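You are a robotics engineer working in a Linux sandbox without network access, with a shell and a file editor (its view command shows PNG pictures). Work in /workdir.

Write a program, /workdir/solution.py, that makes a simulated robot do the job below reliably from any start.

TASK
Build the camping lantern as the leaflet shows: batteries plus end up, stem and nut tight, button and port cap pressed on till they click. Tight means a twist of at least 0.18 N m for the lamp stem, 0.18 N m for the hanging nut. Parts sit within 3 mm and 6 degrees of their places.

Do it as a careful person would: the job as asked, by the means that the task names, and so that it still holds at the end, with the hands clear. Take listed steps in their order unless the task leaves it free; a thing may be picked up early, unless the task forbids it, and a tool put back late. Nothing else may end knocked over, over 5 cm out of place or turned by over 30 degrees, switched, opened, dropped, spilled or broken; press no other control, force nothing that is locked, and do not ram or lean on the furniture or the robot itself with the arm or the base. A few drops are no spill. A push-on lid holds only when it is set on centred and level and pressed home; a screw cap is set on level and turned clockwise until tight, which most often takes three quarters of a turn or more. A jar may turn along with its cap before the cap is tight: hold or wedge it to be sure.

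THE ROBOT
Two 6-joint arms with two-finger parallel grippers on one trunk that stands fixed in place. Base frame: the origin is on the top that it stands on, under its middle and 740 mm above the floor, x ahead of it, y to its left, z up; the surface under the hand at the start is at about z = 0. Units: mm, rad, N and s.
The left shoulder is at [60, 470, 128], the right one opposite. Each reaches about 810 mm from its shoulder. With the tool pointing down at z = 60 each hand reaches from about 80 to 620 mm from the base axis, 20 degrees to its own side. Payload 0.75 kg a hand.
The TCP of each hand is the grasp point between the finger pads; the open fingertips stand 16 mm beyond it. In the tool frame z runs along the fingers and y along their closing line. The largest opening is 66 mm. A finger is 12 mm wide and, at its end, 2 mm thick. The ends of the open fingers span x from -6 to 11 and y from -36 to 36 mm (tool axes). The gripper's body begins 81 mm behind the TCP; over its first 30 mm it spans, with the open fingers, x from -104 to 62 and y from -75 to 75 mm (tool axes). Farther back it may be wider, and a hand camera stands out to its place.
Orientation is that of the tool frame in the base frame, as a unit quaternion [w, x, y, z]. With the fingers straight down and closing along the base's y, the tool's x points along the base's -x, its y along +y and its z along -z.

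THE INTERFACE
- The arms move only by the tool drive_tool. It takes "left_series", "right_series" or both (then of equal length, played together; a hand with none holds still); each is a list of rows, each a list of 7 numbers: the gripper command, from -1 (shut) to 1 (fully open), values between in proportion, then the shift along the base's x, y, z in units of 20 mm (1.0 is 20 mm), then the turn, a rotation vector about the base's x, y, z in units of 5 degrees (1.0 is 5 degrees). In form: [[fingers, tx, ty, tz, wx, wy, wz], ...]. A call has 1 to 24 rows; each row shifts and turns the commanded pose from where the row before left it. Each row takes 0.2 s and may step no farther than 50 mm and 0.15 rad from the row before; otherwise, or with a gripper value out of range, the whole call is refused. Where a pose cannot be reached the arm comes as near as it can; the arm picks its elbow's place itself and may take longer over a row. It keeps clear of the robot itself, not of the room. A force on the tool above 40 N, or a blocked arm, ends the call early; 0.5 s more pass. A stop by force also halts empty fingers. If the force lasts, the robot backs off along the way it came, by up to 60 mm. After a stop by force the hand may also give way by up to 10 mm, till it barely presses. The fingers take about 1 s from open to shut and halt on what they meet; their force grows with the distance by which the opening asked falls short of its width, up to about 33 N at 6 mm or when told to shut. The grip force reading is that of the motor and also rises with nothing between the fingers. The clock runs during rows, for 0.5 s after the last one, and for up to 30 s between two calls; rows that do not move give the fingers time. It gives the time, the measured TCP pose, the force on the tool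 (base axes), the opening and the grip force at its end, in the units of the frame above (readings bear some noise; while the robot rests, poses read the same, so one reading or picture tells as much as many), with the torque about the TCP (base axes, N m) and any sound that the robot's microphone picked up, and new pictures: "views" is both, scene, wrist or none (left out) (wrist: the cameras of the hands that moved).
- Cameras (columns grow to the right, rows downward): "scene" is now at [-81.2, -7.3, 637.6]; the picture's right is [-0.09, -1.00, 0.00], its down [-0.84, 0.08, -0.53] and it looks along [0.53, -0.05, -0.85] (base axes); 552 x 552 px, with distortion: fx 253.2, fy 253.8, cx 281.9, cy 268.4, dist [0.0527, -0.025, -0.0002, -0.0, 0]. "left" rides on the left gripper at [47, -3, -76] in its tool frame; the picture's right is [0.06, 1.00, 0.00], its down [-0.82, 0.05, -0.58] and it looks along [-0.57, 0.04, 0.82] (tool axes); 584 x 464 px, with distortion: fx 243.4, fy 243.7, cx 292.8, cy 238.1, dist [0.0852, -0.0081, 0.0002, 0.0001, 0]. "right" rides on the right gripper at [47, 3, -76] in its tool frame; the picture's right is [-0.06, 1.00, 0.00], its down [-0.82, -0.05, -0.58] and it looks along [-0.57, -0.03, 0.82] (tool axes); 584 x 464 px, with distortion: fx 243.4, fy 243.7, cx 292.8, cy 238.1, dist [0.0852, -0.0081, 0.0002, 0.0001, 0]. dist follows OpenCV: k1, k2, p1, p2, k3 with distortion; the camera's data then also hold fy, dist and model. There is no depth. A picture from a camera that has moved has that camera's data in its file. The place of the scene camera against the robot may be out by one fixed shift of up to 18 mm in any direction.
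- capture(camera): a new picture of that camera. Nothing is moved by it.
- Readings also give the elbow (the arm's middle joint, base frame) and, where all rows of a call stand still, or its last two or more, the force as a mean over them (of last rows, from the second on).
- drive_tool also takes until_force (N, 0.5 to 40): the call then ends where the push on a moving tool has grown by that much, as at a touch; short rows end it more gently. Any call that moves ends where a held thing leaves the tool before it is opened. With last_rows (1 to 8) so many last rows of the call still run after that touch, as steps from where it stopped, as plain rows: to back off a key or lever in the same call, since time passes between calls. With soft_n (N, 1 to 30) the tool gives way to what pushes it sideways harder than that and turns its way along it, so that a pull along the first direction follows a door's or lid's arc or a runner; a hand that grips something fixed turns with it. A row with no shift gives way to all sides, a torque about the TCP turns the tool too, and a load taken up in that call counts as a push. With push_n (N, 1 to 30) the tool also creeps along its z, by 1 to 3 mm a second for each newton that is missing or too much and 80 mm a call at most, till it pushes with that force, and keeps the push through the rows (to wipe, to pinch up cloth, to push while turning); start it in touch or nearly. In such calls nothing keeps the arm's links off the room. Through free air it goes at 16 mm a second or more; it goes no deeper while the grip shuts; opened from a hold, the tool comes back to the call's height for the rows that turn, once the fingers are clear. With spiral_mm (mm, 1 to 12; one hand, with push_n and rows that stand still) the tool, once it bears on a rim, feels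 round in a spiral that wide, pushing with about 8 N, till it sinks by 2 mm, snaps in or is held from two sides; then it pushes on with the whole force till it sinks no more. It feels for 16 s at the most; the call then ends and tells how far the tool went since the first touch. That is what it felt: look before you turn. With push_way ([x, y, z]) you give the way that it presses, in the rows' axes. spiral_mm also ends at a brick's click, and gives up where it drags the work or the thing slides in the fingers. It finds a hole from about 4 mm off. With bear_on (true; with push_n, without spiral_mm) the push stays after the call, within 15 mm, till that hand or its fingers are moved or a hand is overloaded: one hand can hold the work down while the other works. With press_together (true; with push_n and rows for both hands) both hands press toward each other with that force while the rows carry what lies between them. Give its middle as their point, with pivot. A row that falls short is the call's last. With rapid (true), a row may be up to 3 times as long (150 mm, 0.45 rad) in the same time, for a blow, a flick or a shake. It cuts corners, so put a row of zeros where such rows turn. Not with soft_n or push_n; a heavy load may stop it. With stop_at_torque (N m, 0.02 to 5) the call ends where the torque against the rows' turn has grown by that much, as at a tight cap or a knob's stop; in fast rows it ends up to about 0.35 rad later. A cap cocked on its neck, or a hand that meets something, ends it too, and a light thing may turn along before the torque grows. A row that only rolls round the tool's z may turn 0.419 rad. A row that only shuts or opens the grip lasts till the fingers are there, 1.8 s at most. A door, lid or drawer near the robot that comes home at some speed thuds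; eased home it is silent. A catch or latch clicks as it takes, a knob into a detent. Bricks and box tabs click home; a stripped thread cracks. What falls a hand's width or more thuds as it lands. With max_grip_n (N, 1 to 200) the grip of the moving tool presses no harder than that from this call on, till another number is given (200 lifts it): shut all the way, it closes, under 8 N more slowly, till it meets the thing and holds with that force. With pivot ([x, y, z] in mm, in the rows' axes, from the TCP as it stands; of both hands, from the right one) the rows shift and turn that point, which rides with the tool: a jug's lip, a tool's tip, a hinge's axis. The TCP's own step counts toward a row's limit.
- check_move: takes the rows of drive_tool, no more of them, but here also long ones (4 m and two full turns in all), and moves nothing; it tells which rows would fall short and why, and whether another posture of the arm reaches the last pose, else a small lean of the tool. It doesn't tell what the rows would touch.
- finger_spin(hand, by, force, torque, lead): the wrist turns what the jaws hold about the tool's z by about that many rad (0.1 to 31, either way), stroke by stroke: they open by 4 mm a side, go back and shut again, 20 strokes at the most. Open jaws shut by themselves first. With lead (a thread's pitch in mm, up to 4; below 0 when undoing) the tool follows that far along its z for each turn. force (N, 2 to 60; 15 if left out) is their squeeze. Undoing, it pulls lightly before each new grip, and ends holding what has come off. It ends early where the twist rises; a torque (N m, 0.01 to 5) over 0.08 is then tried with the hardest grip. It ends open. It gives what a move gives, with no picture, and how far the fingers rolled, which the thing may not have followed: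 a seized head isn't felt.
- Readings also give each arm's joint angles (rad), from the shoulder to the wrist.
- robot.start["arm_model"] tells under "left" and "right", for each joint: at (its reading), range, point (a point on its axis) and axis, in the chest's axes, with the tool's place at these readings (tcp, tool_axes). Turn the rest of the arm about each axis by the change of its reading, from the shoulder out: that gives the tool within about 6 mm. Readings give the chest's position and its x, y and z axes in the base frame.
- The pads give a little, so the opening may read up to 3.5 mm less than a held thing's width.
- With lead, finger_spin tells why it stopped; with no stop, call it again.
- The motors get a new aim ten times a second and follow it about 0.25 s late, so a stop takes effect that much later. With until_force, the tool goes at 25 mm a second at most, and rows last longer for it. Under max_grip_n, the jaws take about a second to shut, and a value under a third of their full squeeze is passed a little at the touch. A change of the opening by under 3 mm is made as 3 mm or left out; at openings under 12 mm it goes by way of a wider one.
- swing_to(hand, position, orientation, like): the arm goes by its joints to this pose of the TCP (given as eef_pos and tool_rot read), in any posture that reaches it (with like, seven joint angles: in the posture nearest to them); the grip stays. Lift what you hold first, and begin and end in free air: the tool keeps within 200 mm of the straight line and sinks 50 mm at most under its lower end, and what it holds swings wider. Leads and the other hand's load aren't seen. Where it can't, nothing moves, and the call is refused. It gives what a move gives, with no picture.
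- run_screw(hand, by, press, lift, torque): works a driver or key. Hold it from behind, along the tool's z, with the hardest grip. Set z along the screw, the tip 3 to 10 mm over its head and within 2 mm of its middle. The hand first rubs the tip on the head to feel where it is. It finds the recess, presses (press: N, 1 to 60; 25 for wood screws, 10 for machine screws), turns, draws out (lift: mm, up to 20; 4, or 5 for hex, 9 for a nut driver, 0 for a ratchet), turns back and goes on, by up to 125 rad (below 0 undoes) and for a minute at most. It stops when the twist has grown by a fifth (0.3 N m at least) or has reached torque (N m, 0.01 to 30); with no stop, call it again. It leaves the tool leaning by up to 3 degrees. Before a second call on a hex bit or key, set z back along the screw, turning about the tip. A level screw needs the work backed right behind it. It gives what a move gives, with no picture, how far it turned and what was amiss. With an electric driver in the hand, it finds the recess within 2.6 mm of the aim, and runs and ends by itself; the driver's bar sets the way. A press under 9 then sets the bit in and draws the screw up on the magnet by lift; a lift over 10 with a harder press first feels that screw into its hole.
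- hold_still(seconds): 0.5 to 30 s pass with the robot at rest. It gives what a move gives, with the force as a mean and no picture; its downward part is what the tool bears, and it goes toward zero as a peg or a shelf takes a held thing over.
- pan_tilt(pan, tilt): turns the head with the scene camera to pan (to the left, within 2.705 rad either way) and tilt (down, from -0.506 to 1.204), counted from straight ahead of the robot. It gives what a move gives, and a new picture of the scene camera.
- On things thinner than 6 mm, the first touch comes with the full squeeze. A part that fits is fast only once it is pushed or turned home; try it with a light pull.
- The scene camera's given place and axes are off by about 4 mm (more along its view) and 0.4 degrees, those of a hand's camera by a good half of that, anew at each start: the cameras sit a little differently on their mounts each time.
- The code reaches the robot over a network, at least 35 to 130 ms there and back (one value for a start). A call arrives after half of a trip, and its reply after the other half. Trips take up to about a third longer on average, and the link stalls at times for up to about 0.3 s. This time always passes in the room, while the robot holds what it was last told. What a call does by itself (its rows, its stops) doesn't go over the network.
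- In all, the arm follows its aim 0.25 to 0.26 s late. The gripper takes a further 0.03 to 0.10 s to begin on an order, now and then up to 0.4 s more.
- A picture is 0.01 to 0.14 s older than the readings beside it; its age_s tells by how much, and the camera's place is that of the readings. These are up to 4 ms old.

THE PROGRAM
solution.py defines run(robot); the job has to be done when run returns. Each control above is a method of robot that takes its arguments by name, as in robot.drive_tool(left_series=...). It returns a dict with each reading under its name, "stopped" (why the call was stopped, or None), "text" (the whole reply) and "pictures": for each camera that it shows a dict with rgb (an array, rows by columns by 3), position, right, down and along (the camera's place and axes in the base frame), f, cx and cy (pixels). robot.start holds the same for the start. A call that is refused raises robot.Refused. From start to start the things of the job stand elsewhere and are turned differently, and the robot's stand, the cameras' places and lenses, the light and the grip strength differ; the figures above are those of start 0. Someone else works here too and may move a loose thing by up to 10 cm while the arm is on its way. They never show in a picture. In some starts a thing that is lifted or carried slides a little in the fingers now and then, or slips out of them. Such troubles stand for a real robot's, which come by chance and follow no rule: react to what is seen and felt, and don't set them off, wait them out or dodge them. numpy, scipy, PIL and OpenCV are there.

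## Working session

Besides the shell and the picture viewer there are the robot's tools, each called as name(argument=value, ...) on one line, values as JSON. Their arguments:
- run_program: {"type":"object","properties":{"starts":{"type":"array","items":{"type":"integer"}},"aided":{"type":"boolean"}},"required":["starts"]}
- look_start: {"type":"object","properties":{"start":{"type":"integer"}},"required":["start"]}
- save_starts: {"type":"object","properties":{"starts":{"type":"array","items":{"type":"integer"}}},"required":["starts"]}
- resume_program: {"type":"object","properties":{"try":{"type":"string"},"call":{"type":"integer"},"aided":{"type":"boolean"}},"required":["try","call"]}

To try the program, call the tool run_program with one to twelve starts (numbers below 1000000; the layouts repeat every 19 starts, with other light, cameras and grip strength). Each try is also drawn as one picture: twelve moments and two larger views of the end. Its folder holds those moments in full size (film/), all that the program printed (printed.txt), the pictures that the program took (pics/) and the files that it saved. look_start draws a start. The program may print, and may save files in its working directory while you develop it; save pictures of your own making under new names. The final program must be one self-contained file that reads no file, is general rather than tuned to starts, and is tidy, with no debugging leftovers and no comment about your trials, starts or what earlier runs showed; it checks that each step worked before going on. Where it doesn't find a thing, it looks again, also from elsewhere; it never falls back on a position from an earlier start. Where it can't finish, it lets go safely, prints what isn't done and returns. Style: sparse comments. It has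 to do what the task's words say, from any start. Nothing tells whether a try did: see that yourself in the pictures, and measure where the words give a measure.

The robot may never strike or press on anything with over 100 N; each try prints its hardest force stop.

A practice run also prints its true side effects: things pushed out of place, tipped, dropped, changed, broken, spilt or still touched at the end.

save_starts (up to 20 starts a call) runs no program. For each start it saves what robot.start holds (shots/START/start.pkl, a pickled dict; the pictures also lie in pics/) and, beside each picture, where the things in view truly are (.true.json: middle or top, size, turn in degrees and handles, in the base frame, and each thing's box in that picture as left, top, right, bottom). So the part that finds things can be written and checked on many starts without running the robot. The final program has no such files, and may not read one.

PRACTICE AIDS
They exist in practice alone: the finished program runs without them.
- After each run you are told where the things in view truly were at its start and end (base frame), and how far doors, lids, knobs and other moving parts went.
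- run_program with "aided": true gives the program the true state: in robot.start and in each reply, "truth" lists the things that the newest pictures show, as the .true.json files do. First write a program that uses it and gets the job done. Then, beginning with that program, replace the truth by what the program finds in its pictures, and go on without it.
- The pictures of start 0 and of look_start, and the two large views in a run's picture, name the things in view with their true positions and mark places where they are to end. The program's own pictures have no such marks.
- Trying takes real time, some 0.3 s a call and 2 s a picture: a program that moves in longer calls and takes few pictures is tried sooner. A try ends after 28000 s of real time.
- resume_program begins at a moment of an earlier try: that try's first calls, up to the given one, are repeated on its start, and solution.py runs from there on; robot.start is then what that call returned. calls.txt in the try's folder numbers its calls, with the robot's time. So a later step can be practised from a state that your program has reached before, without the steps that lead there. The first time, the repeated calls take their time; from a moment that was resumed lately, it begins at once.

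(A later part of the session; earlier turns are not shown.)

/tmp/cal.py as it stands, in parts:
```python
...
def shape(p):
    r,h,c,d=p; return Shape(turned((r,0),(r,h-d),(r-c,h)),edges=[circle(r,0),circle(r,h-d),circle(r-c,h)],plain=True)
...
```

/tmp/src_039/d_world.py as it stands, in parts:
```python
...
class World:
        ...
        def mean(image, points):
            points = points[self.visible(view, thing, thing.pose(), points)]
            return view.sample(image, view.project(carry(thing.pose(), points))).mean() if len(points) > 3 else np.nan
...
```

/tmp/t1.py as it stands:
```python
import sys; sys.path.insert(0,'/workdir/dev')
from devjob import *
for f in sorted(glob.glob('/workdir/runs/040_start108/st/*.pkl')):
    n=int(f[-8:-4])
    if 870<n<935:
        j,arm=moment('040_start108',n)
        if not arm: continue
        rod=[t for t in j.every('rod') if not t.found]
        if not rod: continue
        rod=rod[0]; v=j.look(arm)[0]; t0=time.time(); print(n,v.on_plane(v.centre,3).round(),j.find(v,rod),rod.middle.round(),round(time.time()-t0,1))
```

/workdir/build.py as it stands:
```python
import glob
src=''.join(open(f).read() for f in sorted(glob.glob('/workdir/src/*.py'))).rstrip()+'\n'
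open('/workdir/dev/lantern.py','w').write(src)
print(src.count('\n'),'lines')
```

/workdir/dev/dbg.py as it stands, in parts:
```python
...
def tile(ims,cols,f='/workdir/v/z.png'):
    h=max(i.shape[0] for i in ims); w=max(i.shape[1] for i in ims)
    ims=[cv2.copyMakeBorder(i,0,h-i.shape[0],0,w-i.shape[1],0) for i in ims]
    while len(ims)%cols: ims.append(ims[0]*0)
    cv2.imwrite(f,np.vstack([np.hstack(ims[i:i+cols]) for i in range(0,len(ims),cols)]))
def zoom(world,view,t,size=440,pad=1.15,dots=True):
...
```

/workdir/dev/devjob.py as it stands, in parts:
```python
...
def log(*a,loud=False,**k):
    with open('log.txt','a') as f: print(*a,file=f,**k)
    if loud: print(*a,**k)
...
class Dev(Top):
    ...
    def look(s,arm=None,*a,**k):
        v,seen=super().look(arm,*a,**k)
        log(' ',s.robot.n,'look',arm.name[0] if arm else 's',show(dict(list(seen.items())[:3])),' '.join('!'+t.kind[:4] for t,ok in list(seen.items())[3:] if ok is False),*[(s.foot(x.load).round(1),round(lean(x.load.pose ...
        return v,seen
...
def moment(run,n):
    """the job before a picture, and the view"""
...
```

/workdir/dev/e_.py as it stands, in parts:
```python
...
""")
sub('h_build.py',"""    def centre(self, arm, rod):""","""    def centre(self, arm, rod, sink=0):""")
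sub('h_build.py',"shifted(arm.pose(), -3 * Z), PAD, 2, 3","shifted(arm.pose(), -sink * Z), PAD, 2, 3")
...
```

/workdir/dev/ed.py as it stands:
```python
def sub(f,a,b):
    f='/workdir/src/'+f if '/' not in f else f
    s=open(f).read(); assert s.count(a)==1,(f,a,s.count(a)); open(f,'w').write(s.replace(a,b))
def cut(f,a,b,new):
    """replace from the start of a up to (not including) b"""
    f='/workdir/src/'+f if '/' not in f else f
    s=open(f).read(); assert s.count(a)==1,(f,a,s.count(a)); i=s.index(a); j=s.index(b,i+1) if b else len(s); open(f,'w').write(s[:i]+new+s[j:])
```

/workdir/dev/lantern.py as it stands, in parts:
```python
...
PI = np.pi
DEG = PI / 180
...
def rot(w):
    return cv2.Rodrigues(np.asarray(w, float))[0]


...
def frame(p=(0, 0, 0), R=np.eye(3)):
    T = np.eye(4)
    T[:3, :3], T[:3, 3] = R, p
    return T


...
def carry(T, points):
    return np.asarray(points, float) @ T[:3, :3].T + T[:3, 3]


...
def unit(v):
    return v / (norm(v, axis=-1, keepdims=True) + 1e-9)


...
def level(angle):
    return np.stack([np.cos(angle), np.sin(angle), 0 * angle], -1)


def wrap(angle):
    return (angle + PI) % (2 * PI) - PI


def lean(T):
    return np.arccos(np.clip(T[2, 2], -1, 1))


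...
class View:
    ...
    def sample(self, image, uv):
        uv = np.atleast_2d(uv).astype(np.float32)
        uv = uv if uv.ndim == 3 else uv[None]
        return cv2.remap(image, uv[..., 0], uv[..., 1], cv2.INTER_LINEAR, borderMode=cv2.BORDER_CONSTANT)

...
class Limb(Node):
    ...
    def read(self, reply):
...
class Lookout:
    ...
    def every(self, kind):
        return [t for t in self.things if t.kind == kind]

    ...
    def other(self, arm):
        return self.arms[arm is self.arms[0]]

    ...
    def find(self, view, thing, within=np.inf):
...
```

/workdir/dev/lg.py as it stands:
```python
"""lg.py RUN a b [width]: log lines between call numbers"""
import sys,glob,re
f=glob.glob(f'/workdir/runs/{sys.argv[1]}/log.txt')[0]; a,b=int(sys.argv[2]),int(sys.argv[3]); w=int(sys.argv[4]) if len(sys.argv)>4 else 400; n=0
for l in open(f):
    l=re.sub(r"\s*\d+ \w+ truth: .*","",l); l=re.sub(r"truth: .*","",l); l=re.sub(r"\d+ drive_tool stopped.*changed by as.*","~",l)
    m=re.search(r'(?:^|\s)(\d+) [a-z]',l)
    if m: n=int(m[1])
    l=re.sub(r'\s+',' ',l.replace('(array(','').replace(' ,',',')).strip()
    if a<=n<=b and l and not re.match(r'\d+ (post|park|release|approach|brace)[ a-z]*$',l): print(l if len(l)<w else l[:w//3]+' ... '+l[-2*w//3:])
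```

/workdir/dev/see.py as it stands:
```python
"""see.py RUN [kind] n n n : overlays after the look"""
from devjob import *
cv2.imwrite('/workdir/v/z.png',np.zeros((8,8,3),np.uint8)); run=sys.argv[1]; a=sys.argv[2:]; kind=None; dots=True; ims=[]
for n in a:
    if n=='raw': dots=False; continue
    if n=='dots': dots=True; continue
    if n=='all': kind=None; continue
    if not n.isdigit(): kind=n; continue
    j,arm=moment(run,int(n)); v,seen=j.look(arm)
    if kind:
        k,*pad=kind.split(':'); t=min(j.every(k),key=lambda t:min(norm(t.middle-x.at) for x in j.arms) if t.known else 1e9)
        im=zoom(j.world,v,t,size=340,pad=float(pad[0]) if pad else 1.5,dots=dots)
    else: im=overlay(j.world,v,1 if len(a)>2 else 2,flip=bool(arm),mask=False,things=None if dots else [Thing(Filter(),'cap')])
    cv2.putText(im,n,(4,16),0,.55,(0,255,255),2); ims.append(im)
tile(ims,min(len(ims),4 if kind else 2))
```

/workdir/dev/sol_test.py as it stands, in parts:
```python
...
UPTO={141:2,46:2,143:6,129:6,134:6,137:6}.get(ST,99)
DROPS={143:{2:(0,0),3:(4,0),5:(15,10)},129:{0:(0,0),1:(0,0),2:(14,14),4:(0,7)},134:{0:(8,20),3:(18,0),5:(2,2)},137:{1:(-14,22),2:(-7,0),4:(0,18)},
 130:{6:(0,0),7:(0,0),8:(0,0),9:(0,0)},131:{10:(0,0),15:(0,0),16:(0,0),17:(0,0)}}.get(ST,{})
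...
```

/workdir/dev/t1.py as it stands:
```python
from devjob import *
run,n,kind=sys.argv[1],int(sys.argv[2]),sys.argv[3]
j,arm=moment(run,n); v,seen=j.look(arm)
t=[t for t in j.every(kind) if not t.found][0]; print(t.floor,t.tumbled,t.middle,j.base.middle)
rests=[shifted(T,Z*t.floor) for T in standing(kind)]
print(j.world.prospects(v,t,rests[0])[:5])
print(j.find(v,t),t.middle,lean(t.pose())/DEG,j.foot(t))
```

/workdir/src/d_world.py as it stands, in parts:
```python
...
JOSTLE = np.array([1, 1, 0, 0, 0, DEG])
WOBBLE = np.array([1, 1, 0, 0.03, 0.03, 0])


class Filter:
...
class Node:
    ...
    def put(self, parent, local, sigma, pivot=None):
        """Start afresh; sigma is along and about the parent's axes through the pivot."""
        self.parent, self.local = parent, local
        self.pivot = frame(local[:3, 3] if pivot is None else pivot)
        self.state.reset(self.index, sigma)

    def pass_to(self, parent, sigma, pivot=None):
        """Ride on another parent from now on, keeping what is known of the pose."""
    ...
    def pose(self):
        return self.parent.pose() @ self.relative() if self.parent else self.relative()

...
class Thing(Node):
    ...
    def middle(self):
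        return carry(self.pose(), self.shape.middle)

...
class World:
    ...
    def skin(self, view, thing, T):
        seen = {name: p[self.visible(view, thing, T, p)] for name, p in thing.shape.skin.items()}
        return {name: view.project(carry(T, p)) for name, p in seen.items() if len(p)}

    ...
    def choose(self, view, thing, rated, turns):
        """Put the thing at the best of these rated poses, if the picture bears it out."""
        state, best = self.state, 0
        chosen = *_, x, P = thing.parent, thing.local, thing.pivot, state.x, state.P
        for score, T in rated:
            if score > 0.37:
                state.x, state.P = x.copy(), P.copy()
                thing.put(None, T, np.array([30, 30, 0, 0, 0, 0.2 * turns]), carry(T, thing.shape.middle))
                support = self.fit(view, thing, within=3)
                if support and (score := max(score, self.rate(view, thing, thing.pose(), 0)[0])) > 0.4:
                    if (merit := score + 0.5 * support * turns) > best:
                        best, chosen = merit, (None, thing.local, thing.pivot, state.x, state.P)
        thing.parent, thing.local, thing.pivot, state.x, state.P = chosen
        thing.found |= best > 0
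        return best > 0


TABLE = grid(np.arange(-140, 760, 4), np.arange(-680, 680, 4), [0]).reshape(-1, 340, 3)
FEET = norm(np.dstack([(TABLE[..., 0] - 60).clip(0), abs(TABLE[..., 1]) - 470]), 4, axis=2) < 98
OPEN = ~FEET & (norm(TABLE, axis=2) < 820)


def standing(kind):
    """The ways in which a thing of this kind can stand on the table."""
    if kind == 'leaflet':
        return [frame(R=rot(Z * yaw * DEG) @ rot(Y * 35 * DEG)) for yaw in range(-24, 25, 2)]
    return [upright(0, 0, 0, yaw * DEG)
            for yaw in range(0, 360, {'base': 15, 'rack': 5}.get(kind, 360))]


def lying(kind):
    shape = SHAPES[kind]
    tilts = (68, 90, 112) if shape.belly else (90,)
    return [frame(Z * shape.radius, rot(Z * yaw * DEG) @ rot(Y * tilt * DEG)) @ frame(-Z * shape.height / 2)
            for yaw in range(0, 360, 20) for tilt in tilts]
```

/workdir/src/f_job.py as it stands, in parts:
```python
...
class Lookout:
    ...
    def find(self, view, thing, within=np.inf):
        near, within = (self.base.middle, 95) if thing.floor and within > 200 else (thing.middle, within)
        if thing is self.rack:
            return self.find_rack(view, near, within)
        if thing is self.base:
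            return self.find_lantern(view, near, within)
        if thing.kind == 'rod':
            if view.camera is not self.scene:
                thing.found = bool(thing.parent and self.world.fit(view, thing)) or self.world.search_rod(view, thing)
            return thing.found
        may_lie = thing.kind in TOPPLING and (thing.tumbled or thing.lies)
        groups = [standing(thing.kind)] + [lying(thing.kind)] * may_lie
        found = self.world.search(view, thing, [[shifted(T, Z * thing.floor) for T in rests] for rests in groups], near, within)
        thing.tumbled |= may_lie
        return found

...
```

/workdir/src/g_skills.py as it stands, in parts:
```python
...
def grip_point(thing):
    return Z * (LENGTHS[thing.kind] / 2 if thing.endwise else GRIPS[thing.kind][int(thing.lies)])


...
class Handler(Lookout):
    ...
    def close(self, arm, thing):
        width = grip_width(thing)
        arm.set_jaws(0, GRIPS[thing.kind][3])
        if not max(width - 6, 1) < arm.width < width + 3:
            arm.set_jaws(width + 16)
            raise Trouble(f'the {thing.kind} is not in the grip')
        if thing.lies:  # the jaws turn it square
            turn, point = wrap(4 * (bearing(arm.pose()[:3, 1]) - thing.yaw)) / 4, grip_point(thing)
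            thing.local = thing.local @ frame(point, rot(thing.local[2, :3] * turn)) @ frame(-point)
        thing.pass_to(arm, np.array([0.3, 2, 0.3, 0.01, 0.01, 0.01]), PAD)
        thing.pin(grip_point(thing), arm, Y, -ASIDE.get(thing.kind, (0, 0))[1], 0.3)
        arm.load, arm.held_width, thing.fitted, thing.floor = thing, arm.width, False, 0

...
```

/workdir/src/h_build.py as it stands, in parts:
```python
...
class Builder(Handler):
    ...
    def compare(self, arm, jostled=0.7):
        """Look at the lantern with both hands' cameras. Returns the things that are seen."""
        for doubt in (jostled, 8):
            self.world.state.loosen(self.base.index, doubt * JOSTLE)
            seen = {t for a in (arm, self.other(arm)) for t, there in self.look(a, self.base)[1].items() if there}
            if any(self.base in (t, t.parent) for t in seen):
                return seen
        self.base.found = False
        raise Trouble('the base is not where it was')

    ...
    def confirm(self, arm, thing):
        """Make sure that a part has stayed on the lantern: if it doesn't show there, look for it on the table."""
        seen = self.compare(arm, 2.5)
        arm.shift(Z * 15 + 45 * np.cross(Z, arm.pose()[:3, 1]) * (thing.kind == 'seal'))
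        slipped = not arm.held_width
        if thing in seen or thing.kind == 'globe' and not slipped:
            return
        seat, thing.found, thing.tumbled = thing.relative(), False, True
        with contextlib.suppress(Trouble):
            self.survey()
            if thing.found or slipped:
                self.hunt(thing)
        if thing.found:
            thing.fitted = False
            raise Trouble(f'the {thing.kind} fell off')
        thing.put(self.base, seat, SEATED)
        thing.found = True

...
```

run_program(starts=[129,134,137])

```text
start 129: the program ran to its end; ended at 841 s after 438 calls; force stops 0; side effects: none; picture: runs/053_start129/film.png
truly, at the start (base frame, mm): lantern base middle [304.0, 111.0, 50.0], turned -177.0 degrees; large battery middle [101.0, 65.0, 25.0], turned 30.0 degrees; guard rod middle [189.0, 404.0, 88.0], turned -84.0 degrees; large battery middle [444.0, 117.0, 25.0], turned -18.0 degrees; guard rod middle [234.0, 406.0, 88.0], turned -84.0 degrees; large battery middle [166.0, 70.0, 25.0], turned 81.0 degrees; guard rod middle [275.0, 413.0, 88.0], turned -84.0 degrees; large battery middle [490.0, 435.0, 25.0], turned -151.0 degrees; guard rod middle [317.0, 417.0, 88.0], turned -84.0 degrees; battery cover middle [299.0, 285.0, 23.0], turned -44.0 degrees; diffuser tube middle [187.0, 147.0, 37.0], turned 115.0 degrees; globe seal middle [309.0, -125.0, 4.0], turned 66.0 degrees; lantern globe middle [444.0, -77.0, 50.0], turned 11.0 degrees; reflector disc middle [158.0, -221.0, 12.0], turned 62.0 degrees; lantern hood middle [540.0, -244.0, 20.0], turned -161.0 degrees; lamp stem middle [373.0, 423.0, 76.0], turned -84.0 degrees
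truly, at the end (base frame, mm): lantern base middle [260.0, 60.0, 50.0], turned 150.0 degrees; large battery middle [293.0, 39.0, 55.0], turned 150.0 degrees; guard rod middle [189.0, 404.0, 88.0], turned -84.0 degrees; large battery middle [265.0, 67.0, 37.0], turned -93.0 degrees; guard rod middle [234.0, 406.0, 88.0], turned -84.0 degrees; large battery middle [236.0, 17.0, 37.0], turned 83.0 degrees; guard rod middle [275.0, 413.0, 88.0], turned -84.0 degrees; large battery middle [225.0, 57.0, 37.0], turned 137.0 degrees; guard rod middle [317.0, 417.0, 88.0], turned -84.0 degrees; battery cover middle [299.0, 285.0, 23.0], turned -44.0 degrees; diffuser tube middle [150.0, 204.0, 37.0], turned 124.0 degrees; globe seal middle [309.0, -125.0, 4.0], turned 66.0 degrees; lantern globe middle [444.0, -77.0, 50.0], turned 11.0 degrees; reflector disc middle [158.0, -221.0, 12.0], turned 62.0 degrees; lantern hood middle [540.0, -244.0, 20.0], turned -161.0 degrees; lamp stem middle [373.0, 423.0, 76.0], turned -84.0 degrees
58 move diffuser [150. 202.   0.]
89 move battery [131. -99.   0.]
114 move base [247.  39.  -0.]
132 TEST DROP button (0, 0)
137 install button TROUBLE test drop
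181 TEST DROP cap (0, 0)
189 install cap TROUBLE test drop
234 TEST DROP battery (14, 14)
238 install battery TROUBLE test drop
376 TEST DROP battery (0, 7)
379 install battery TROUBLE test drop
END 438
MARK 438

start 134: the program ran to its end; ended at 778 s after 410 calls; force stops 0; side effects: none; picture: runs/053_start134/film.png
truly, at the start (base frame, mm): lantern base middle [188.0, -11.0, 50.0], turned -43.0 degrees; large battery middle [328.0, -215.0, 25.0], turned -156.0 degrees; guard rod middle [320.0, 348.0, 88.0], turned -80.0 degrees; large battery middle [122.0, 197.0, 25.0], turned 13.0 degrees; guard rod middle [362.0, 356.0, 88.0], turned -80.0 degrees; large battery middle [290.0, 272.0, 25.0], turned -177.0 degrees; guard rod middle [405.0, 364.0, 88.0], turned -80.0 degrees; large battery middle [348.0, 287.0, 25.0], turned -30.0 degrees; guard rod middle [447.0, 372.0, 88.0], turned -80.0 degrees; battery cover middle [393.0, 185.0, 23.0], turned -19.0 degrees; diffuser tube middle [106.0, 257.0, 37.0], turned 58.0 degrees; globe seal middle [443.0, -160.0, 4.0], turned 2.0 degrees; lantern globe middle [572.0, -185.0, 50.0], turned -9.0 degrees; reflector disc middle [372.0, -8.0, 12.0], turned -151.0 degrees; lantern hood middle [597.0, -352.0, 20.0], turned 158.0 degrees; lamp stem middle [502.0, 382.0, 76.0], turned -80.0 degrees
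truly, at the end (base frame, mm): lantern base middle [188.0, -11.0, 50.0], turned -43.0 degrees; large battery middle [221.0, 24.0, 37.0], turned -61.0 degrees; guard rod middle [320.0, 348.0, 88.0], turned -80.0 degrees; large battery middle [180.0, 23.0, 37.0], turned 54.0 degrees; guard rod middle [362.0, 356.0, 88.0], turned -80.0 degrees; large battery middle [182.0, -18.0, 37.0], turned 79.0 degrees; guard rod middle [405.0, 364.0, 88.0], turned -80.0 degrees; large battery middle [223.0, -16.0, 37.0], turned -31.0 degrees; guard rod middle [447.0, 372.0, 88.0], turned -80.0 degrees; battery cover middle [393.0, 185.0, 23.0], turned -19.0 degrees; diffuser tube middle [106.0, 257.0, 37.0], turned 58.0 degrees; globe seal middle [443.0, -160.0, 4.0], turned 2.0 degrees; lantern globe middle [572.0, -185.0, 50.0], turned -9.0 degrees; reflector disc middle [372.0, -8.0, 12.0], turned -151.0 degrees; lantern hood middle [597.0, -352.0, 20.0], turned 158.0 degrees; lamp stem middle [502.0, 382.0, 76.0], turned -80.0 degrees
48 TEST DROP button (8, 20)
52 install button TROUBLE test drop
244 TEST DROP battery (18, 0)
249 install battery TROUBLE test drop
393 TEST DROP battery (2, 2)
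398 install battery TROUBLE test drop
END 410
MARK 410

start 137: the program ran to its end; ended at 1003 s after 525 calls; force stops 0; side effects: none; picture: runs/053_start137/film.png
truly, at the start (base frame, mm): lantern base middle [232.0, -30.0, 50.0], turned -94.0 degrees; large battery middle [345.0, -108.0, 25.0], turned 90.0 degrees; guard rod middle [228.0, 303.0, 88.0], turned -92.0 degrees; large battery middle [366.0, 413.0, 25.0], turned -43.0 degrees; guard rod middle [271.0, 301.0, 88.0], turned -92.0 degrees; large battery middle [417.0, 225.0, 25.0], turned -116.0 degrees; guard rod middle [314.0, 300.0, 88.0], turned -92.0 degrees; large battery middle [185.0, 169.0, 25.0], turned -29.0 degrees; guard rod middle [357.0, 298.0, 88.0], turned -92.0 degrees; battery cover middle [286.0, 120.0, 23.0], turned 13.0 degrees; diffuser tube middle [441.0, 410.0, 37.0], turned 179.0 degrees; globe seal middle [-25.0, -219.0, 4.0], turned -15.0 degrees; lantern globe middle [461.0, -298.0, 50.0], turned -24.0 degrees; reflector disc middle [227.0, -300.0, 12.0], turned -115.0 degrees; lantern hood middle [429.0, -449.0, 20.0], turned -83.0 degrees; lamp stem middle [413.0, 296.0, 76.0], turned -92.0 degrees
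truly, at the end (base frame, mm): lantern base middle [231.0, 42.0, 50.0], turned -95.0 degrees; large battery middle [223.0, 44.0, 37.0], turned -150.0 degrees; guard rod middle [228.0, 303.0, 88.0], turned -92.0 degrees; large battery middle [280.0, 38.0, 37.0], turned -27.0 degrees; guard rod middle [271.0, 301.0, 88.0], turned -92.0 degrees; large battery middle [253.0, 70.0, 37.0], turned -75.0 degrees; guard rod middle [314.0, 300.0, 88.0], turned -92.0 degrees; large battery middle [248.0, 0.0, 54.0], turned -94.0 degrees; guard rod middle [357.0, 298.0, 88.0], turned -92.0 degrees; battery cover middle [131.0, -144.0, 23.0], turned 13.0 degrees; diffuser tube middle [441.0, 410.0, 37.0], turned 179.0 degrees; globe seal middle [-25.0, -219.0, 4.0], turned -15.0 degrees; lantern globe middle [461.0, -298.0, 50.0], turned -24.0 degrees; reflector disc middle [227.0, -300.0, 12.0], turned -115.0 degrees; lantern hood middle [429.0, -449.0, 20.0], turned -83.0 degrees; lamp stem middle [413.0, 296.0, 76.0], turned -92.0 degrees
28 move cover [279. 123.   0.]
82 move cover [284. 123.   0.]
99 TEST DROP cap (-14, 22)
103 install cap TROUBLE test drop
164 move cover [ 130. -142.    0.]
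199 move cap [ 251. -161.    0.]
220 move base [249.  42.  -0.]
291 TEST DROP battery (-7, 0)
295 install battery TROUBLE test drop
377 TEST DROP battery (0, 18)
382 install battery TROUBLE test drop
423 move battery [370. 123.  13.]
423 install battery TROUBLE the battery had to be moved
END 525
MARK 525
```

```bash
cd /workdir/dev; python lg.py 053_start129 372 392 220; echo; python lg.py 053_start137 288 345 220; python see.py 053_start129 raw 383 384; cp ../v/z.png ../v/a.png
```

```text
375 look l base:0.86 leaf:0.78 !glob [-29.9, 0.7, 59.8]), 0.7, 0.8953188, 24.5)
376 look r base:0.73 [-29.7, 0.8, 60.6]), 0.7, 0.9677217, 24.5)
376 TEST DROP battery (0, 7)
(0.3 4.4 53.5 F4)(0.5 6.7 51.7 F3)379 install battery TROUBLE test drop
383 confirm l battery
384 look l base:0.81 leaf:0.78
385 look r base:0.71 !batt !butt
386 confirm l battery [ 0.8 0.4 10. ] tilt 3.3
386 install battery
386 survey
391 look s leaf:0.84 hood:0.68 cove:0.82
391 survey
391 install battery [ 0.8 0.4 10. ] tilt 3.3
391 install battery
391 survey
392 look s leaf:0.85 base:0.80 hood:0.66 !batt
392 survey
392 pick l battery -45 20

290 look l base:0.89 leaf:0.71 [30., -1.1, 61.1]), 0.4, 0.90856946, 24.4)
291 look r base:0.73 cove:0.95 [29.9, -1.1, 61.5]), 0.5, 0.8733017, 24.4)
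291 TEST DROP battery (-7, 0)
(-4.5 -0.3 51.8 F3)(-6.8 -0.6 47.8 F-1)(-7.5 0.5 50.8 F-0)295 install battery TROUBLE test drop
299 confirm l battery
300 look l base:0.85 leaf:0.97 cove:0.86
301 look r base:0.65 cove:0.96 !batt
302 confirm l battery [-0.6 0.1 9.6] tilt 1.8
302 install battery
302 survey
307 look s leaf:0.80 hood:0.80 cove:0.84
307 survey
307 install battery [-0.6 0.1 9.6] tilt 1.8
307 install battery
307 survey
308 look s leaf:0.79 base:0.82 hood:0.80
308 survey
308 pick l battery -4 0
310 look l batt:0.88 !batt
312 look l batt:0.90
316 look l batt:0.94
322 look l batt:0.92 !batt [-381.6, 82.8, 58.3]), 0.5, 0.9152832, 24.6)
322 pick l battery -4 0 w24.6
327 look l base:0.82 leaf:0.94 !stem !batt [-3.7, 29.6, 52. ]), 1.9, 0.90610266, 24.6)
328 look r base:0.58 leaf:0.88 !batt [-3.7, 29.5, 52.5]), 2.0, 0.8947069, 24.6)
(-1.4 2.7 52.2 F3)(-0.6 0.8 51.8 F2)(-0.0 0.7 49.8 F3) 332 look l base:0.82 leaf:0.94 !rack !stem !batt [ 0.1, 29.6, 49.3]), 0.6, 0.9204372, 24.6)
333 look r base:0.56 leaf:0.88 !batt [ 0.1, 29.5, 49.6]), 0.5, 0.8956723, 24.6)
(0.3 0.4 48.5 F4)(0.2 0.2 47.1 F2)(0.2 -0.7 42.6 F2)(0.2 0.2 41.2 F3)(0.4 ... )(-0.3 -0.3 37.7 F3)(-0.6 -0.1 36.6 F3)(-0.6 -0.1 36.6 F2)(-0.2 0.2 35.6 F3)(0.2 0.7 27.6 F2)(0.6 0.5 21.4 F4)(-0.4 -0.2 13.6 F4)(-0.1 0.1 11.3 F5)
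```

View /workdir/v/a.png

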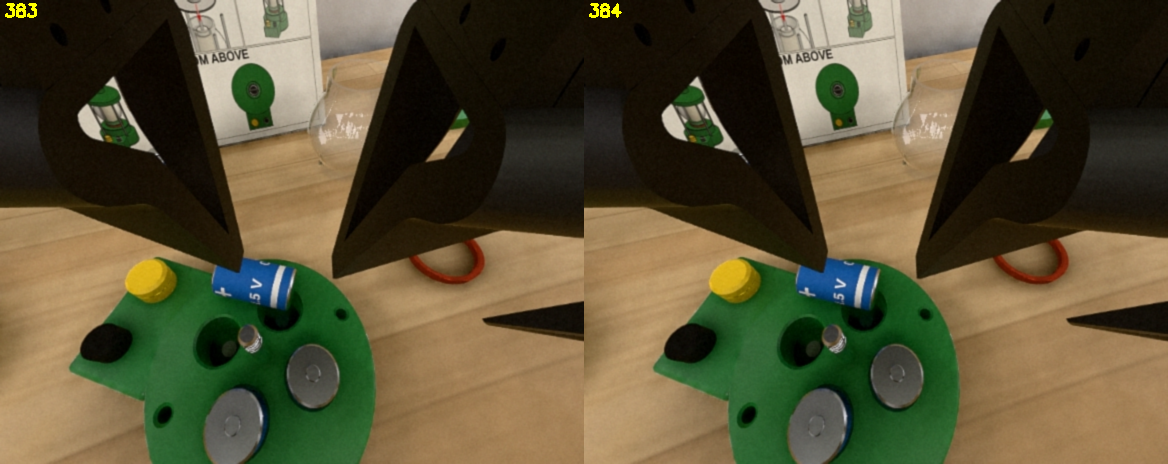

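```bash
cd /workdir/dev; cat > t4.py <<'E'
from devjob import *
import re
for run in sys.argv[1:]:
  for m in re.finditer(r'\n(\d+) confirm (\w) (\w+)\n',open(f'/workdir/runs/{run}/log.txt').read()):
    o=[]
    for n in (1,2):
        j,arm=moment(run,int(m[1])+n); t=[t for t in j.every(m[3]) if t.fitted and not t.done][0]
        v,seen=j.look(arm,j.base); sk=j.world.skin(v,t,t.pose())
        col=np.concatenate([v.sample(v.colour[name], p)[0] for name, p in sk.items()] + [[1]]).mean()
        o+=['%s c%.2f'%(seen.get(t) and '%.2f'%seen.get(t),col)]
    print(run,m[1],m[3],'SLIP'*(not j.arms[m[2]=='r'].held_width),*o,sep='\t')
E
python t4.py 053_start129 053_start137 053_start134 052_start143 > /tmp/a & python t4.py 052_start130 052_start131 052_start129 > /tmp/b; wait; cat /tmp/a /tmp/b
```

```text
053_start129	141	button	SLIP	0.97 c1.00	0.94 c0.89
053_start129	193	cap	SLIP	0.91 c0.79	0.94 c0.68
053_start129	300	battery		0.85 c0.95	0.70 c0.42
053_start129	348	battery		0.93 c0.87	0.92 c0.89
053_start129	383	battery	SLIP	0.68 c0.13	False c0.07
053_start129	432	battery		0.85 c0.91	0.88 c0.87
053_start137	62	button		0.97 c1.00	0.87 c0.53
053_start137	251	cap		0.90 c0.71	0.93 c0.72
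053_start137	299	battery	SLIP	0.58 c0.48	False c0.42
053_start137	350	battery		0.93 c0.74	0.60 c0.45
053_start137	466	battery		0.94 c0.89	0.64 c0.47
053_start137	518	battery		0.90 c0.72	0.93 c0.80
053_start134	106	button		0.99 c1.00	0.97 c0.40
053_start134	163	cap		0.92 c0.84	0.77 c0.80
053_start134	217	battery		0.92 c0.79	0.70 c0.74
053_start134	317	battery		0.96 c0.75	0.82 c0.74
053_start134	367	battery		0.92 c0.91	0.86 c0.89
053_start134	402	battery	SLIP	0.87 c0.78	0.87 c0.91
052_start143	120	button		0.98 c1.00	0.88 c0.45
052_start143	174	cap		0.94 c0.55	0.91 c0.79
052_start143	292	battery	SLIP	0.90 c0.84	0.89 c0.72
052_start143	331	battery	SLIP	False c0.04	False c0.04
052_start143	385	battery		0.94 c0.74	0.84 c0.63
052_start143	429	battery		0.92 c0.88	0.93 c0.92
052_start143	753	battery		0.91 c0.61	0.64 c0.59
052_start130	103	button		0.99 c1.00	0.94 c0.46
052_start130	161	cap		0.91 c0.74	0.70 c1.00
052_start130	313	battery		0.93 c0.90	0.72 c0.90
052_start130	363	battery		0.96 c0.64	0.90 c0.89
052_start130	412	battery		0.90 c0.91	0.90 c0.90
052_start130	462	battery		0.95 c0.22	0.88 c0.92
052_start130	494	cover	SLIP	0.62 c1.00	0.61 c0.99
052_start130	526	stem	SLIP	0.85 c0.79	False c0.79
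052_start130	637	seal	SLIP	None c1.00	False c0.23
052_start130	756	diffuser	SLIP	0.96 c0.79	0.74 c0.88
052_start130	827	globe		None c0.92	None c0.35
052_start130	1352	reflector		0.75 c0.94	0.87 c1.00
052_start130	1436	hood		0.75 c0.98	0.88 c0.77
052_start130	1481	nut		0.56 c0.85	0.71 c0.78
052_start131	148	button		0.98 c0.99	0.79 c0.83
052_start131	286	cap		0.89 c0.68	0.96 c0.78
052_start131	376	battery		0.94 c0.92	0.71 c0.73
052_start131	426	battery		0.95 c0.76	0.96 c0.87
052_start131	477	battery		0.97 c0.96	0.83 c0.68
052_start131	529	battery		0.87 c0.85	0.89 c0.93
052_start131	581	cover		0.60 c1.00	0.75 c0.96
052_start131	628	stem		0.64 c0.72	0.65 c0.65
052_start131	758	seal		0.67 c0.98	0.74 c0.91
052_start131	821	diffuser		0.66 c0.92	0.78 c0.97
052_start131	855	globe	SLIP	None c0.29	None c0.34
052_start131	1235	reflector	SLIP	0.82 c0.56	0.61 c0.83
052_start131	1271	hood	SLIP	0.76 c1.00	0.90 c0.82
052_start131	1305	nut	SLIP	0.52 c0.86	0.59 c0.74
052_start129	143	button	SLIP	0.97 c1.00	0.91 c0.87
052_start129	194	cap	SLIP	False c0.20	False c0.28
052_start129	270	cap		0.92 c0.56	0.86 c0.66
052_start129	285	cap		0.92 c0.72	0.92 c0.78
```

```bash
cd /workdir/dev; python - <<'E'
from ed import *
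sub('h_build.py','''        """Look at the lantern with both hands' cameras. Returns the things that are seen."""''','''        """Look at the lantern with both hands' cameras. Returns the things that are seen, and how well."""''')
sub('h_build.py',"""            seen = {t for a in (arm, self.other(arm)) for t, there in self.look(a, self.base)[1].items() if there}
""","""            looks = [self.look(a, self.base)[1] for a in (arm, self.other(arm))]
            seen = {t: support for t in self.things if (support := max(look.get(t) or 0 for look in looks))}
""")
sub('h_build.py',"""        if thing in seen or thing.kind == 'globe' and not slipped:
""","""        needed = 0.75 * (slipped and thing.kind == 'battery')  # an empty well has much the same outline
        if seen.get(thing, 0) > needed or thing.kind == 'globe' and not slipped:
""")
E
grep -n "compare(" ../src/*.py | grep -v "^.*: *self.compare" ; cd ..; python build.py; cd dev
python - <<'E'
from ed import *
sub('/workdir/dev/sol_test.py',"129:{0:(0,0),1:(0,0),2:(14,14),4:(0,7)},134:{0:(8,20),3:(18,0),5:(2,2)},137:{1:(-14,22),2:(-7,0),4:(0,18)}","129:{2:(0,-7),4:(0,7)},134:{2:(7,0),5:(-6,4)},137:{2:(-7,0),4:(0,9)}")
E
cp sol_test.py ../solution.py; rm -rf ../runs/052_start13[047]/st ../runs/052_start129/st
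```

```text
../src/h_build.py:74:    def compare(self, arm, jostled=0.7):
../src/h_build.py:329:        seen = self.compare(arm, 2.5)
2230 lines
```

run_program(starts=[129,134,137])

```text
start 129: the program ran to its end; ended at 987 s after 521 calls; force stops 0; side effects: none; picture: runs/054_start129/film.png
truly, at the start (base frame, mm): lantern base middle [304.0, 111.0, 50.0], turned -177.0 degrees; large battery middle [101.0, 65.0, 25.0], turned 30.0 degrees; guard rod middle [189.0, 404.0, 88.0], turned -84.0 degrees; large battery middle [444.0, 117.0, 25.0], turned -18.0 degrees; guard rod middle [234.0, 406.0, 88.0], turned -84.0 degrees; large battery middle [166.0, 70.0, 25.0], turned 81.0 degrees; guard rod middle [275.0, 413.0, 88.0], turned -84.0 degrees; large battery middle [490.0, 435.0, 25.0], turned -151.0 degrees; guard rod middle [317.0, 417.0, 88.0], turned -84.0 degrees; battery cover middle [299.0, 285.0, 23.0], turned -44.0 degrees; diffuser tube middle [187.0, 147.0, 37.0], turned 115.0 degrees; globe seal middle [309.0, -125.0, 4.0], turned 66.0 degrees; lantern globe middle [444.0, -77.0, 50.0], turned 11.0 degrees; reflector disc middle [158.0, -221.0, 12.0], turned 62.0 degrees; lantern hood middle [540.0, -244.0, 20.0], turned -161.0 degrees; lamp stem middle [373.0, 423.0, 76.0], turned -84.0 degrees
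truly, at the end (base frame, mm): lantern base middle [256.0, 57.0, 50.0], turned 148.0 degrees; large battery middle [271.0, 25.0, 37.0], turned -133.0 degrees; guard rod middle [189.0, 404.0, 88.0], turned -84.0 degrees; large battery middle [261.0, 65.0, 37.0], turned -92.0 degrees; guard rod middle [234.0, 406.0, 88.0], turned -84.0 degrees; large battery middle [230.0, 15.0, 37.0], turned 87.0 degrees; guard rod middle [275.0, 413.0, 88.0], turned -84.0 degrees; large battery middle [221.0, 55.0, 37.0], turned -102.0 degrees; guard rod middle [317.0, 417.0, 88.0], turned -84.0 degrees; battery cover middle [299.0, 285.0, 23.0], turned -44.0 degrees; diffuser tube middle [150.0, 206.0, 37.0], turned 124.0 degrees; globe seal middle [309.0, -125.0, 4.0], turned 66.0 degrees; lantern globe middle [444.0, -77.0, 50.0], turned 11.0 degrees; reflector disc middle [158.0, -221.0, 12.0], turned 62.0 degrees; lantern hood middle [540.0, -244.0, 20.0], turned -161.0 degrees; lamp stem middle [373.0, 423.0, 76.0], turned -84.0 degrees
60 move diffuser [150. 203.   0.]
93 move battery [ 129. -103.    0.]
115 move base [242.  37.  -0.]
234 TEST DROP battery (0, -7)
238 install battery TROUBLE test drop
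261 confirm l battery TROUBLE the battery fell off
392 TEST DROP battery (0, 7)
399 install battery TROUBLE test drop
422 confirm l battery TROUBLE the battery fell off
END 521
MARK 521

start 134: the program ran to its end; ended at 897 s after 468 calls; force stops 0; side effects: none; picture: runs/054_start134/film.png
truly, at the start (base frame, mm): lantern base middle [188.0, -11.0, 50.0], turned -43.0 degrees; large battery middle [328.0, -215.0, 25.0], turned -156.0 degrees; guard rod middle [320.0, 348.0, 88.0], turned -80.0 degrees; large battery middle [122.0, 197.0, 25.0], turned 13.0 degrees; guard rod middle [362.0, 356.0, 88.0], turned -80.0 degrees; large battery middle [290.0, 272.0, 25.0], turned -177.0 degrees; guard rod middle [405.0, 364.0, 88.0], turned -80.0 degrees; large battery middle [348.0, 287.0, 25.0], turned -30.0 degrees; guard rod middle [447.0, 372.0, 88.0], turned -80.0 degrees; battery cover middle [393.0, 185.0, 23.0], turned -19.0 degrees; diffuser tube middle [106.0, 257.0, 37.0], turned 58.0 degrees; globe seal middle [443.0, -160.0, 4.0], turned 2.0 degrees; lantern globe middle [572.0, -185.0, 50.0], turned -9.0 degrees; reflector disc middle [372.0, -8.0, 12.0], turned -151.0 degrees; lantern hood middle [597.0, -352.0, 20.0], turned 158.0 degrees; lamp stem middle [502.0, 382.0, 76.0], turned -80.0 degrees
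truly, at the end (base frame, mm): lantern base middle [188.0, -11.0, 50.0], turned -43.0 degrees; large battery middle [221.0, 26.0, 37.0], turned -141.0 degrees; guard rod middle [320.0, 348.0, 88.0], turned -80.0 degrees; large battery middle [180.0, 23.0, 37.0], turned 57.0 degrees; guard rod middle [362.0, 356.0, 88.0], turned -80.0 degrees; large battery middle [182.0, -18.0, 37.0], turned 179.0 degrees; guard rod middle [405.0, 364.0, 88.0], turned -80.0 degrees; large battery middle [221.0, -8.0, 59.0], turned -32.0 degrees; guard rod middle [447.0, 372.0, 88.0], turned -80.0 degrees; battery cover middle [393.0, 185.0, 23.0], turned -19.0 degrees; diffuser tube middle [106.0, 257.0, 37.0], turned 58.0 degrees; globe seal middle [443.0, -160.0, 4.0], turned 2.0 degrees; lantern globe middle [572.0, -185.0, 50.0], turned -9.0 degrees; reflector disc middle [372.0, -8.0, 12.0], turned -151.0 degrees; lantern hood middle [597.0, -352.0, 20.0], turned 158.0 degrees; lamp stem middle [502.0, 382.0, 76.0], turned -80.0 degrees
153 TEST DROP battery (7, 0)
158 install battery TROUBLE test drop
224 hunt battery TROUBLE the battery is nowhere to be seen
343 TEST DROP battery (-6, 4)
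348 install battery TROUBLE test drop
377 confirm l battery TROUBLE the battery fell off
414 move battery [ 249. -117.   13.]
414 install battery TROUBLE the battery had to be moved
END 468
MARK 468

start 137: the program ran to its end; ended at 682 s after 310 calls; force stops 0; side effects: none; picture: runs/054_start137/film.png
truly, at the start (base frame, mm): lantern base middle [232.0, -30.0, 50.0], turned -94.0 degrees; large battery middle [345.0, -108.0, 25.0], turned 90.0 degrees; guard rod middle [228.0, 303.0, 88.0], turned -92.0 degrees; large battery middle [366.0, 413.0, 25.0], turned -43.0 degrees; guard rod middle [271.0, 301.0, 88.0], turned -92.0 degrees; large battery middle [417.0, 225.0, 25.0], turned -116.0 degrees; guard rod middle [314.0, 300.0, 88.0], turned -92.0 degrees; large battery middle [185.0, 169.0, 25.0], turned -29.0 degrees; guard rod middle [357.0, 298.0, 88.0], turned -92.0 degrees; battery cover middle [286.0, 120.0, 23.0], turned 13.0 degrees; diffuser tube middle [441.0, 410.0, 37.0], turned 179.0 degrees; globe seal middle [-25.0, -219.0, 4.0], turned -15.0 degrees; lantern globe middle [461.0, -298.0, 50.0], turned -24.0 degrees; reflector disc middle [227.0, -300.0, 12.0], turned -115.0 degrees; lantern hood middle [429.0, -449.0, 20.0], turned -83.0 degrees; lamp stem middle [413.0, 296.0, 76.0], turned -92.0 degrees
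truly, at the end (base frame, mm): lantern base middle [167.0, -18.0, 50.0], turned -95.0 degrees; large battery middle [345.0, -108.0, 25.0], turned 90.0 degrees; guard rod middle [228.0, 303.0, 88.0], turned -92.0 degrees; large battery middle [366.0, 413.0, 25.0], turned -43.0 degrees; guard rod middle [271.0, 301.0, 88.0], turned -92.0 degrees; large battery middle [417.0, 225.0, 25.0], turned -116.0 degrees; guard rod middle [314.0, 300.0, 88.0], turned -92.0 degrees; large battery middle [180.0, -61.0, 55.0], turned -50.0 degrees; guard rod middle [357.0, 298.0, 88.0], turned -92.0 degrees; battery cover middle [286.0, 120.0, 23.0], turned 13.0 degrees; diffuser tube middle [441.0, 410.0, 37.0], turned 179.0 degrees; globe seal middle [-25.0, -219.0, 4.0], turned -15.0 degrees; lantern globe middle [461.0, -298.0, 50.0], turned -24.0 degrees; reflector disc middle [227.0, -300.0, 12.0], turned -115.0 degrees; lantern hood middle [429.0, -449.0, 20.0], turned -83.0 degrees; lamp stem middle [413.0, 296.0, 76.0], turned -92.0 degrees
54 move base [182. -18.  -0.]
182 TEST DROP battery (-7, 0)
185 install battery TROUBLE test drop
214 confirm l battery TROUBLE the battery fell off
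223 pick r battery 84 50 TROUBLE the battery is not where it was
231 pick r battery -115 -30 TROUBLE the battery is not where it was
240 pick r battery -116 -20 TROUBLE the battery is not where it was
249 pick r battery -122 -30 TROUBLE the battery is not where it was
259 pick r battery 42 50 TROUBLE the battery is not where it was
270 pick r battery 83 50 TROUBLE the battery is not where it was
278 pick r battery -98 -30 TROUBLE the battery is not where it was
286 pick r battery -142 -38 TROUBLE the battery is not where it was
297 pick r battery 83 50 TROUBLE the battery is not where it was
308 pick r battery -83 -20 TROUBLE the battery is not where it was
Stopped because the battery is not where it was. Not done: battery, battery, battery, battery, last check of the rods.
END 310
MARK 310
```

```bash
cd /workdir/dev; python lg.py 054_start137 185 242 160; echo;  python lg.py 054_start134 158 185 160; python see.py 054_start137 dots 214 223 ; cp ../v/z.png ../v/a.png; python see.py 054_start134 raw 163 164; python - <<'E'
import cv2,numpy as np
a=cv2.imread('/workdir/v/a.png');b=cv2.imread('/workdir/v/z.png');cv2.imwrite('/workdir/v/a.png',np.vstack([a,cv2.resize(b,a.shape[1::-1])]))
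E
```

```text
189 confirm l battery
190 look l base:0.86 !batt
191 look r base:0.59 !cove:0.00 !batt
192 survey
197 look s leaf:0.84 base:0.81 hood:0.80
199 look s leaf:0.91 base:0.81 hood:0.89
201 look s leaf:0.90 base:0.81 hood:0.76
201 survey
201 hunt battery
204 look r base:0.83 refl:0.87
209 look l base:0.78 cove:0.83
214 look r base:0.75 cove:0.82
214 hunt battery [181. -58. 53.] lean 90 yaw -96
214 confirm l battery TROUBLE the battery fell off
214 install battery
214 survey
218 look s leaf:0.91 hood:0.79 cove:0.79
218 survey
218 pick r battery 84 50
221 look r batt:0.47 base:0.75
223 look r !batt:0.00 base:0.66
223 pick r battery 84 50 TROUBLE the battery is not where it was
223 install battery TROUBLE the battery is not where it was
223 install battery
223 survey
226 look s leaf:0.90 hood:0.79 cove:0.82
226 survey
226 hunt battery
229 look r base:0.78
229 hunt battery [181. -57. 53.] lean 90 yaw -115
229 pick r battery -115 -30
231 look r !batt:0.00 base:0.84
231 pick r battery -115 -30 TROUBLE the battery is not where it was
231 install battery TROUBLE the battery is not where it was
231 install battery
231 survey
235 look s leaf:0.90 hood:0.81 cove:0.81
235 survey
235 hunt battery
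238 look r base:0.74 cove:0.81
238 hunt battery [181. -58. 53.] lean 90 yaw -116
238 pick r battery -116 -20
240 look r !batt:0.00 base:0.84
240 pick r battery -116 -20 TROUBLE the battery is not where it was
240 install battery TROUBLE the battery is not where it was
240 install battery
240 survey

162 confirm l battery
163 look l base:0.86 cove:0.82
164 look r base:0.82 refl:0.67 !batt:0.00
165 survey
170 look s leaf:0.93 base:0.80 hood:0.76
172 look s leaf:0.91 base:0.80 hood:0.83
174 look s leaf:0.89 base:0.76 hood:0.74
174 survey
174 hunt battery
177 look r base:0.72 refl:0.88 batt:0.92
179 look r base:0.79 refl:0.96
..
183 look r base:0.78 batt:0.95 nut:0.71
185 look r base:0.69 refl:0.85 batt:0.92
```

View /workdir/v/a.png

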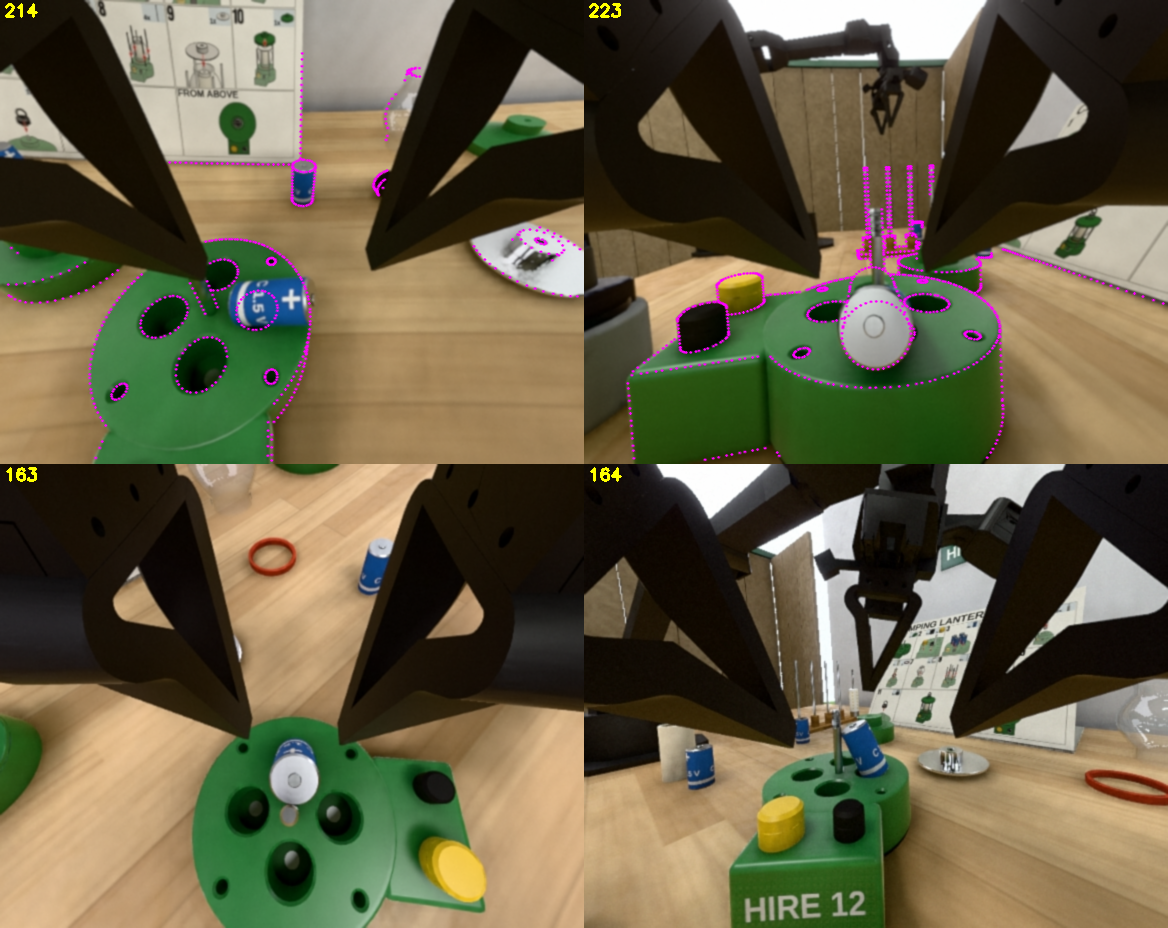

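```bash
cd /workdir/dev; python - <<'E'
from ed import *
sub('f_job.py',"""        groups = [standing(thing.kind)] + [lying(thing.kind)] * may_lie
""","""        groups = [standing(thing.kind)] + [COCKED] * bool(thing.floor) + [lying(thing.kind)] * may_lie
""")
sub('d_world.py',"""                thing.put(None, T, np.array([30, 30, 0, 0, 0, 0.2 * turns]), carry(T, thing.shape.middle))
""","""                sigma = np.array([30, 30, 0, 0, 0, 0.2 * turns]) + UNEVEN * bool(thing.floor)
                thing.put(None, T, sigma, carry(T, thing.shape.middle))
""")
sub('d_world.py',"""WOBBLE = np.array([1, 1, 0, 0.03, 0.03, 0])
""","""WOBBLE = np.array([1, 1, 0, 0.03, 0.03, 0])
UNEVEN = np.array([0, 0, 3, 0.15, 0.15, 0])
""")
sub('d_world.py',"""OPEN = ~FEET & (norm(TABLE, axis=2) < 820)
""","""OPEN = ~FEET & (norm(TABLE, axis=2) < 820)
COCKED = [frame(-4 * Z, rot(20 * DEG * level(yaw * DEG))) for yaw in range(0, 360, 45)]  # in the mouth of a well
""")
cut('g_skills.py',"        if thing.lies:  # the jaws turn it square","        thing.pass_to(arm,","""        if thing.lies or thing.floor:  # the jaws turn it square
            jaws, point = arm.pose()[:3, 1] @ thing.pose()[:3, :3], grip_point(thing)
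            turn = unit(np.cross(Z, jaws)) * wrap(4 * np.arccos(jaws[2].clip(-1, 1))) / 4
            thing.local = thing.local @ frame(point, rot(turn)) @ frame(-point)
""")
E
cd ..; python build.py; cd dev
for a in "054_start137 214" "054_start137 229" "054_start137 238" "054_start134 177" "054_start134 179"; do python t1.py $a battery | tail -1; done
python - <<'E'
from devjob import *
for yaw,j in ((0.3,0.3+PI/2+.2),(0.3,0.3-PI/2-.3),(1,1.2),(1,1+PI-.1)):
    R=rot(Z*yaw)@rot(Y*PI/2); J=level(j); jaws=J@R
    new=R@rot(unit(np.cross(Z, jaws)) * wrap(4 * np.arccos(jaws[2].clip(-1, 1))) / 4)
    old=R@rot(R[2]*wrap(4*(j-yaw))/4); print(abs(new-old).max())
E
```

```text
2234 lines
False [179.97 -62.74  53.  ] 90.0 [68.63 -5.55 53.  ]
True [180.54 -56.61  51.09] 88.68776933507274 [16.3   4.81 50.54]
True [178.49 -55.44  46.31] 77.84115348174194 [15.29  1.88 41.26]
False [219.08 -18.79  34.96] 0.13104850837410134 [29.04 -0.02 10.96]
True [205.79  -8.99  58.53] 18.90774861748193 [ 6.3  -6.38 35.83]
1.7908630134400028e-10
3.1402569919774645e-10
9.382817856007364e-10
7.846343574868797e-10
```

```bash
cd /workdir/dev; cat > t5.py <<'E'
from devjob import *
lantern.UNEVEN[:]=(0,0,float(sys.argv[1]),*[float(sys.argv[2])]*2,0)
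if len(sys.argv)>3:
    lantern.COCKED+= [frame(Z*14, rot(Z * yaw * DEG) @ rot(Y * 76 * DEG)) @ frame(-Z * 24) for yaw in range(0,360,20)]
ims=[]
for run,n in [('054_start137',n) for n in (214,229,238,247,257,268)]+[('054_start134',179)]:
    j,arm=moment(run,n); v,seen=j.look(arm)
    t=j.every('battery')[0]; t.found=False
    print(n,j.find(v,t,60 if n>200 else np.inf),t.middle.round(1),round(lean(t.pose())/DEG),round(t.yaw/DEG),j.world.fit(v,t))
    t.found=True; ims.append(zoom(j.world,v,t,size=290,pad=1.5,dots=True))
tile(ims,4)
E
python t5.py 1 .15 > /tmp/a & python t5.py 1 .15 x; wait; cat /tmp/a
```

```text
214 True [181.  -58.6  53.2] 67 -106 0.73352563
229 True [182.  -56.9  54. ] 74 -107 0.69835794
238 True [181.  -56.   52.9] 93 -121 False
247 True [178.7 -56.5  53.5] 73 -107 False
257 True [176.8 -56.8  51.6] 73 -110 0.7789478
268 True [180.7 -58.4  53.9] 70 -105 0.9465666
179 True [205.8  -9.2  58.6] 19 -1 0.5837512
214 True [181.  -58.6  53.2] 67 -106 0.73352563
229 True [181.3 -56.5  52.4] 89 -114 0.60720825
238 True [181.  -56.   52.9] 93 -121 False
247 True [181.9 -55.7  52.7] 95 -125 0.50018793
257 True [177.9 -58.3  52.8] 92 -141 0.5667985
268 False [181.5 -55.9  53. ] 90 -97 False
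179 True [205.8  -9.2  58.6] 19 -1 0.5837512
```

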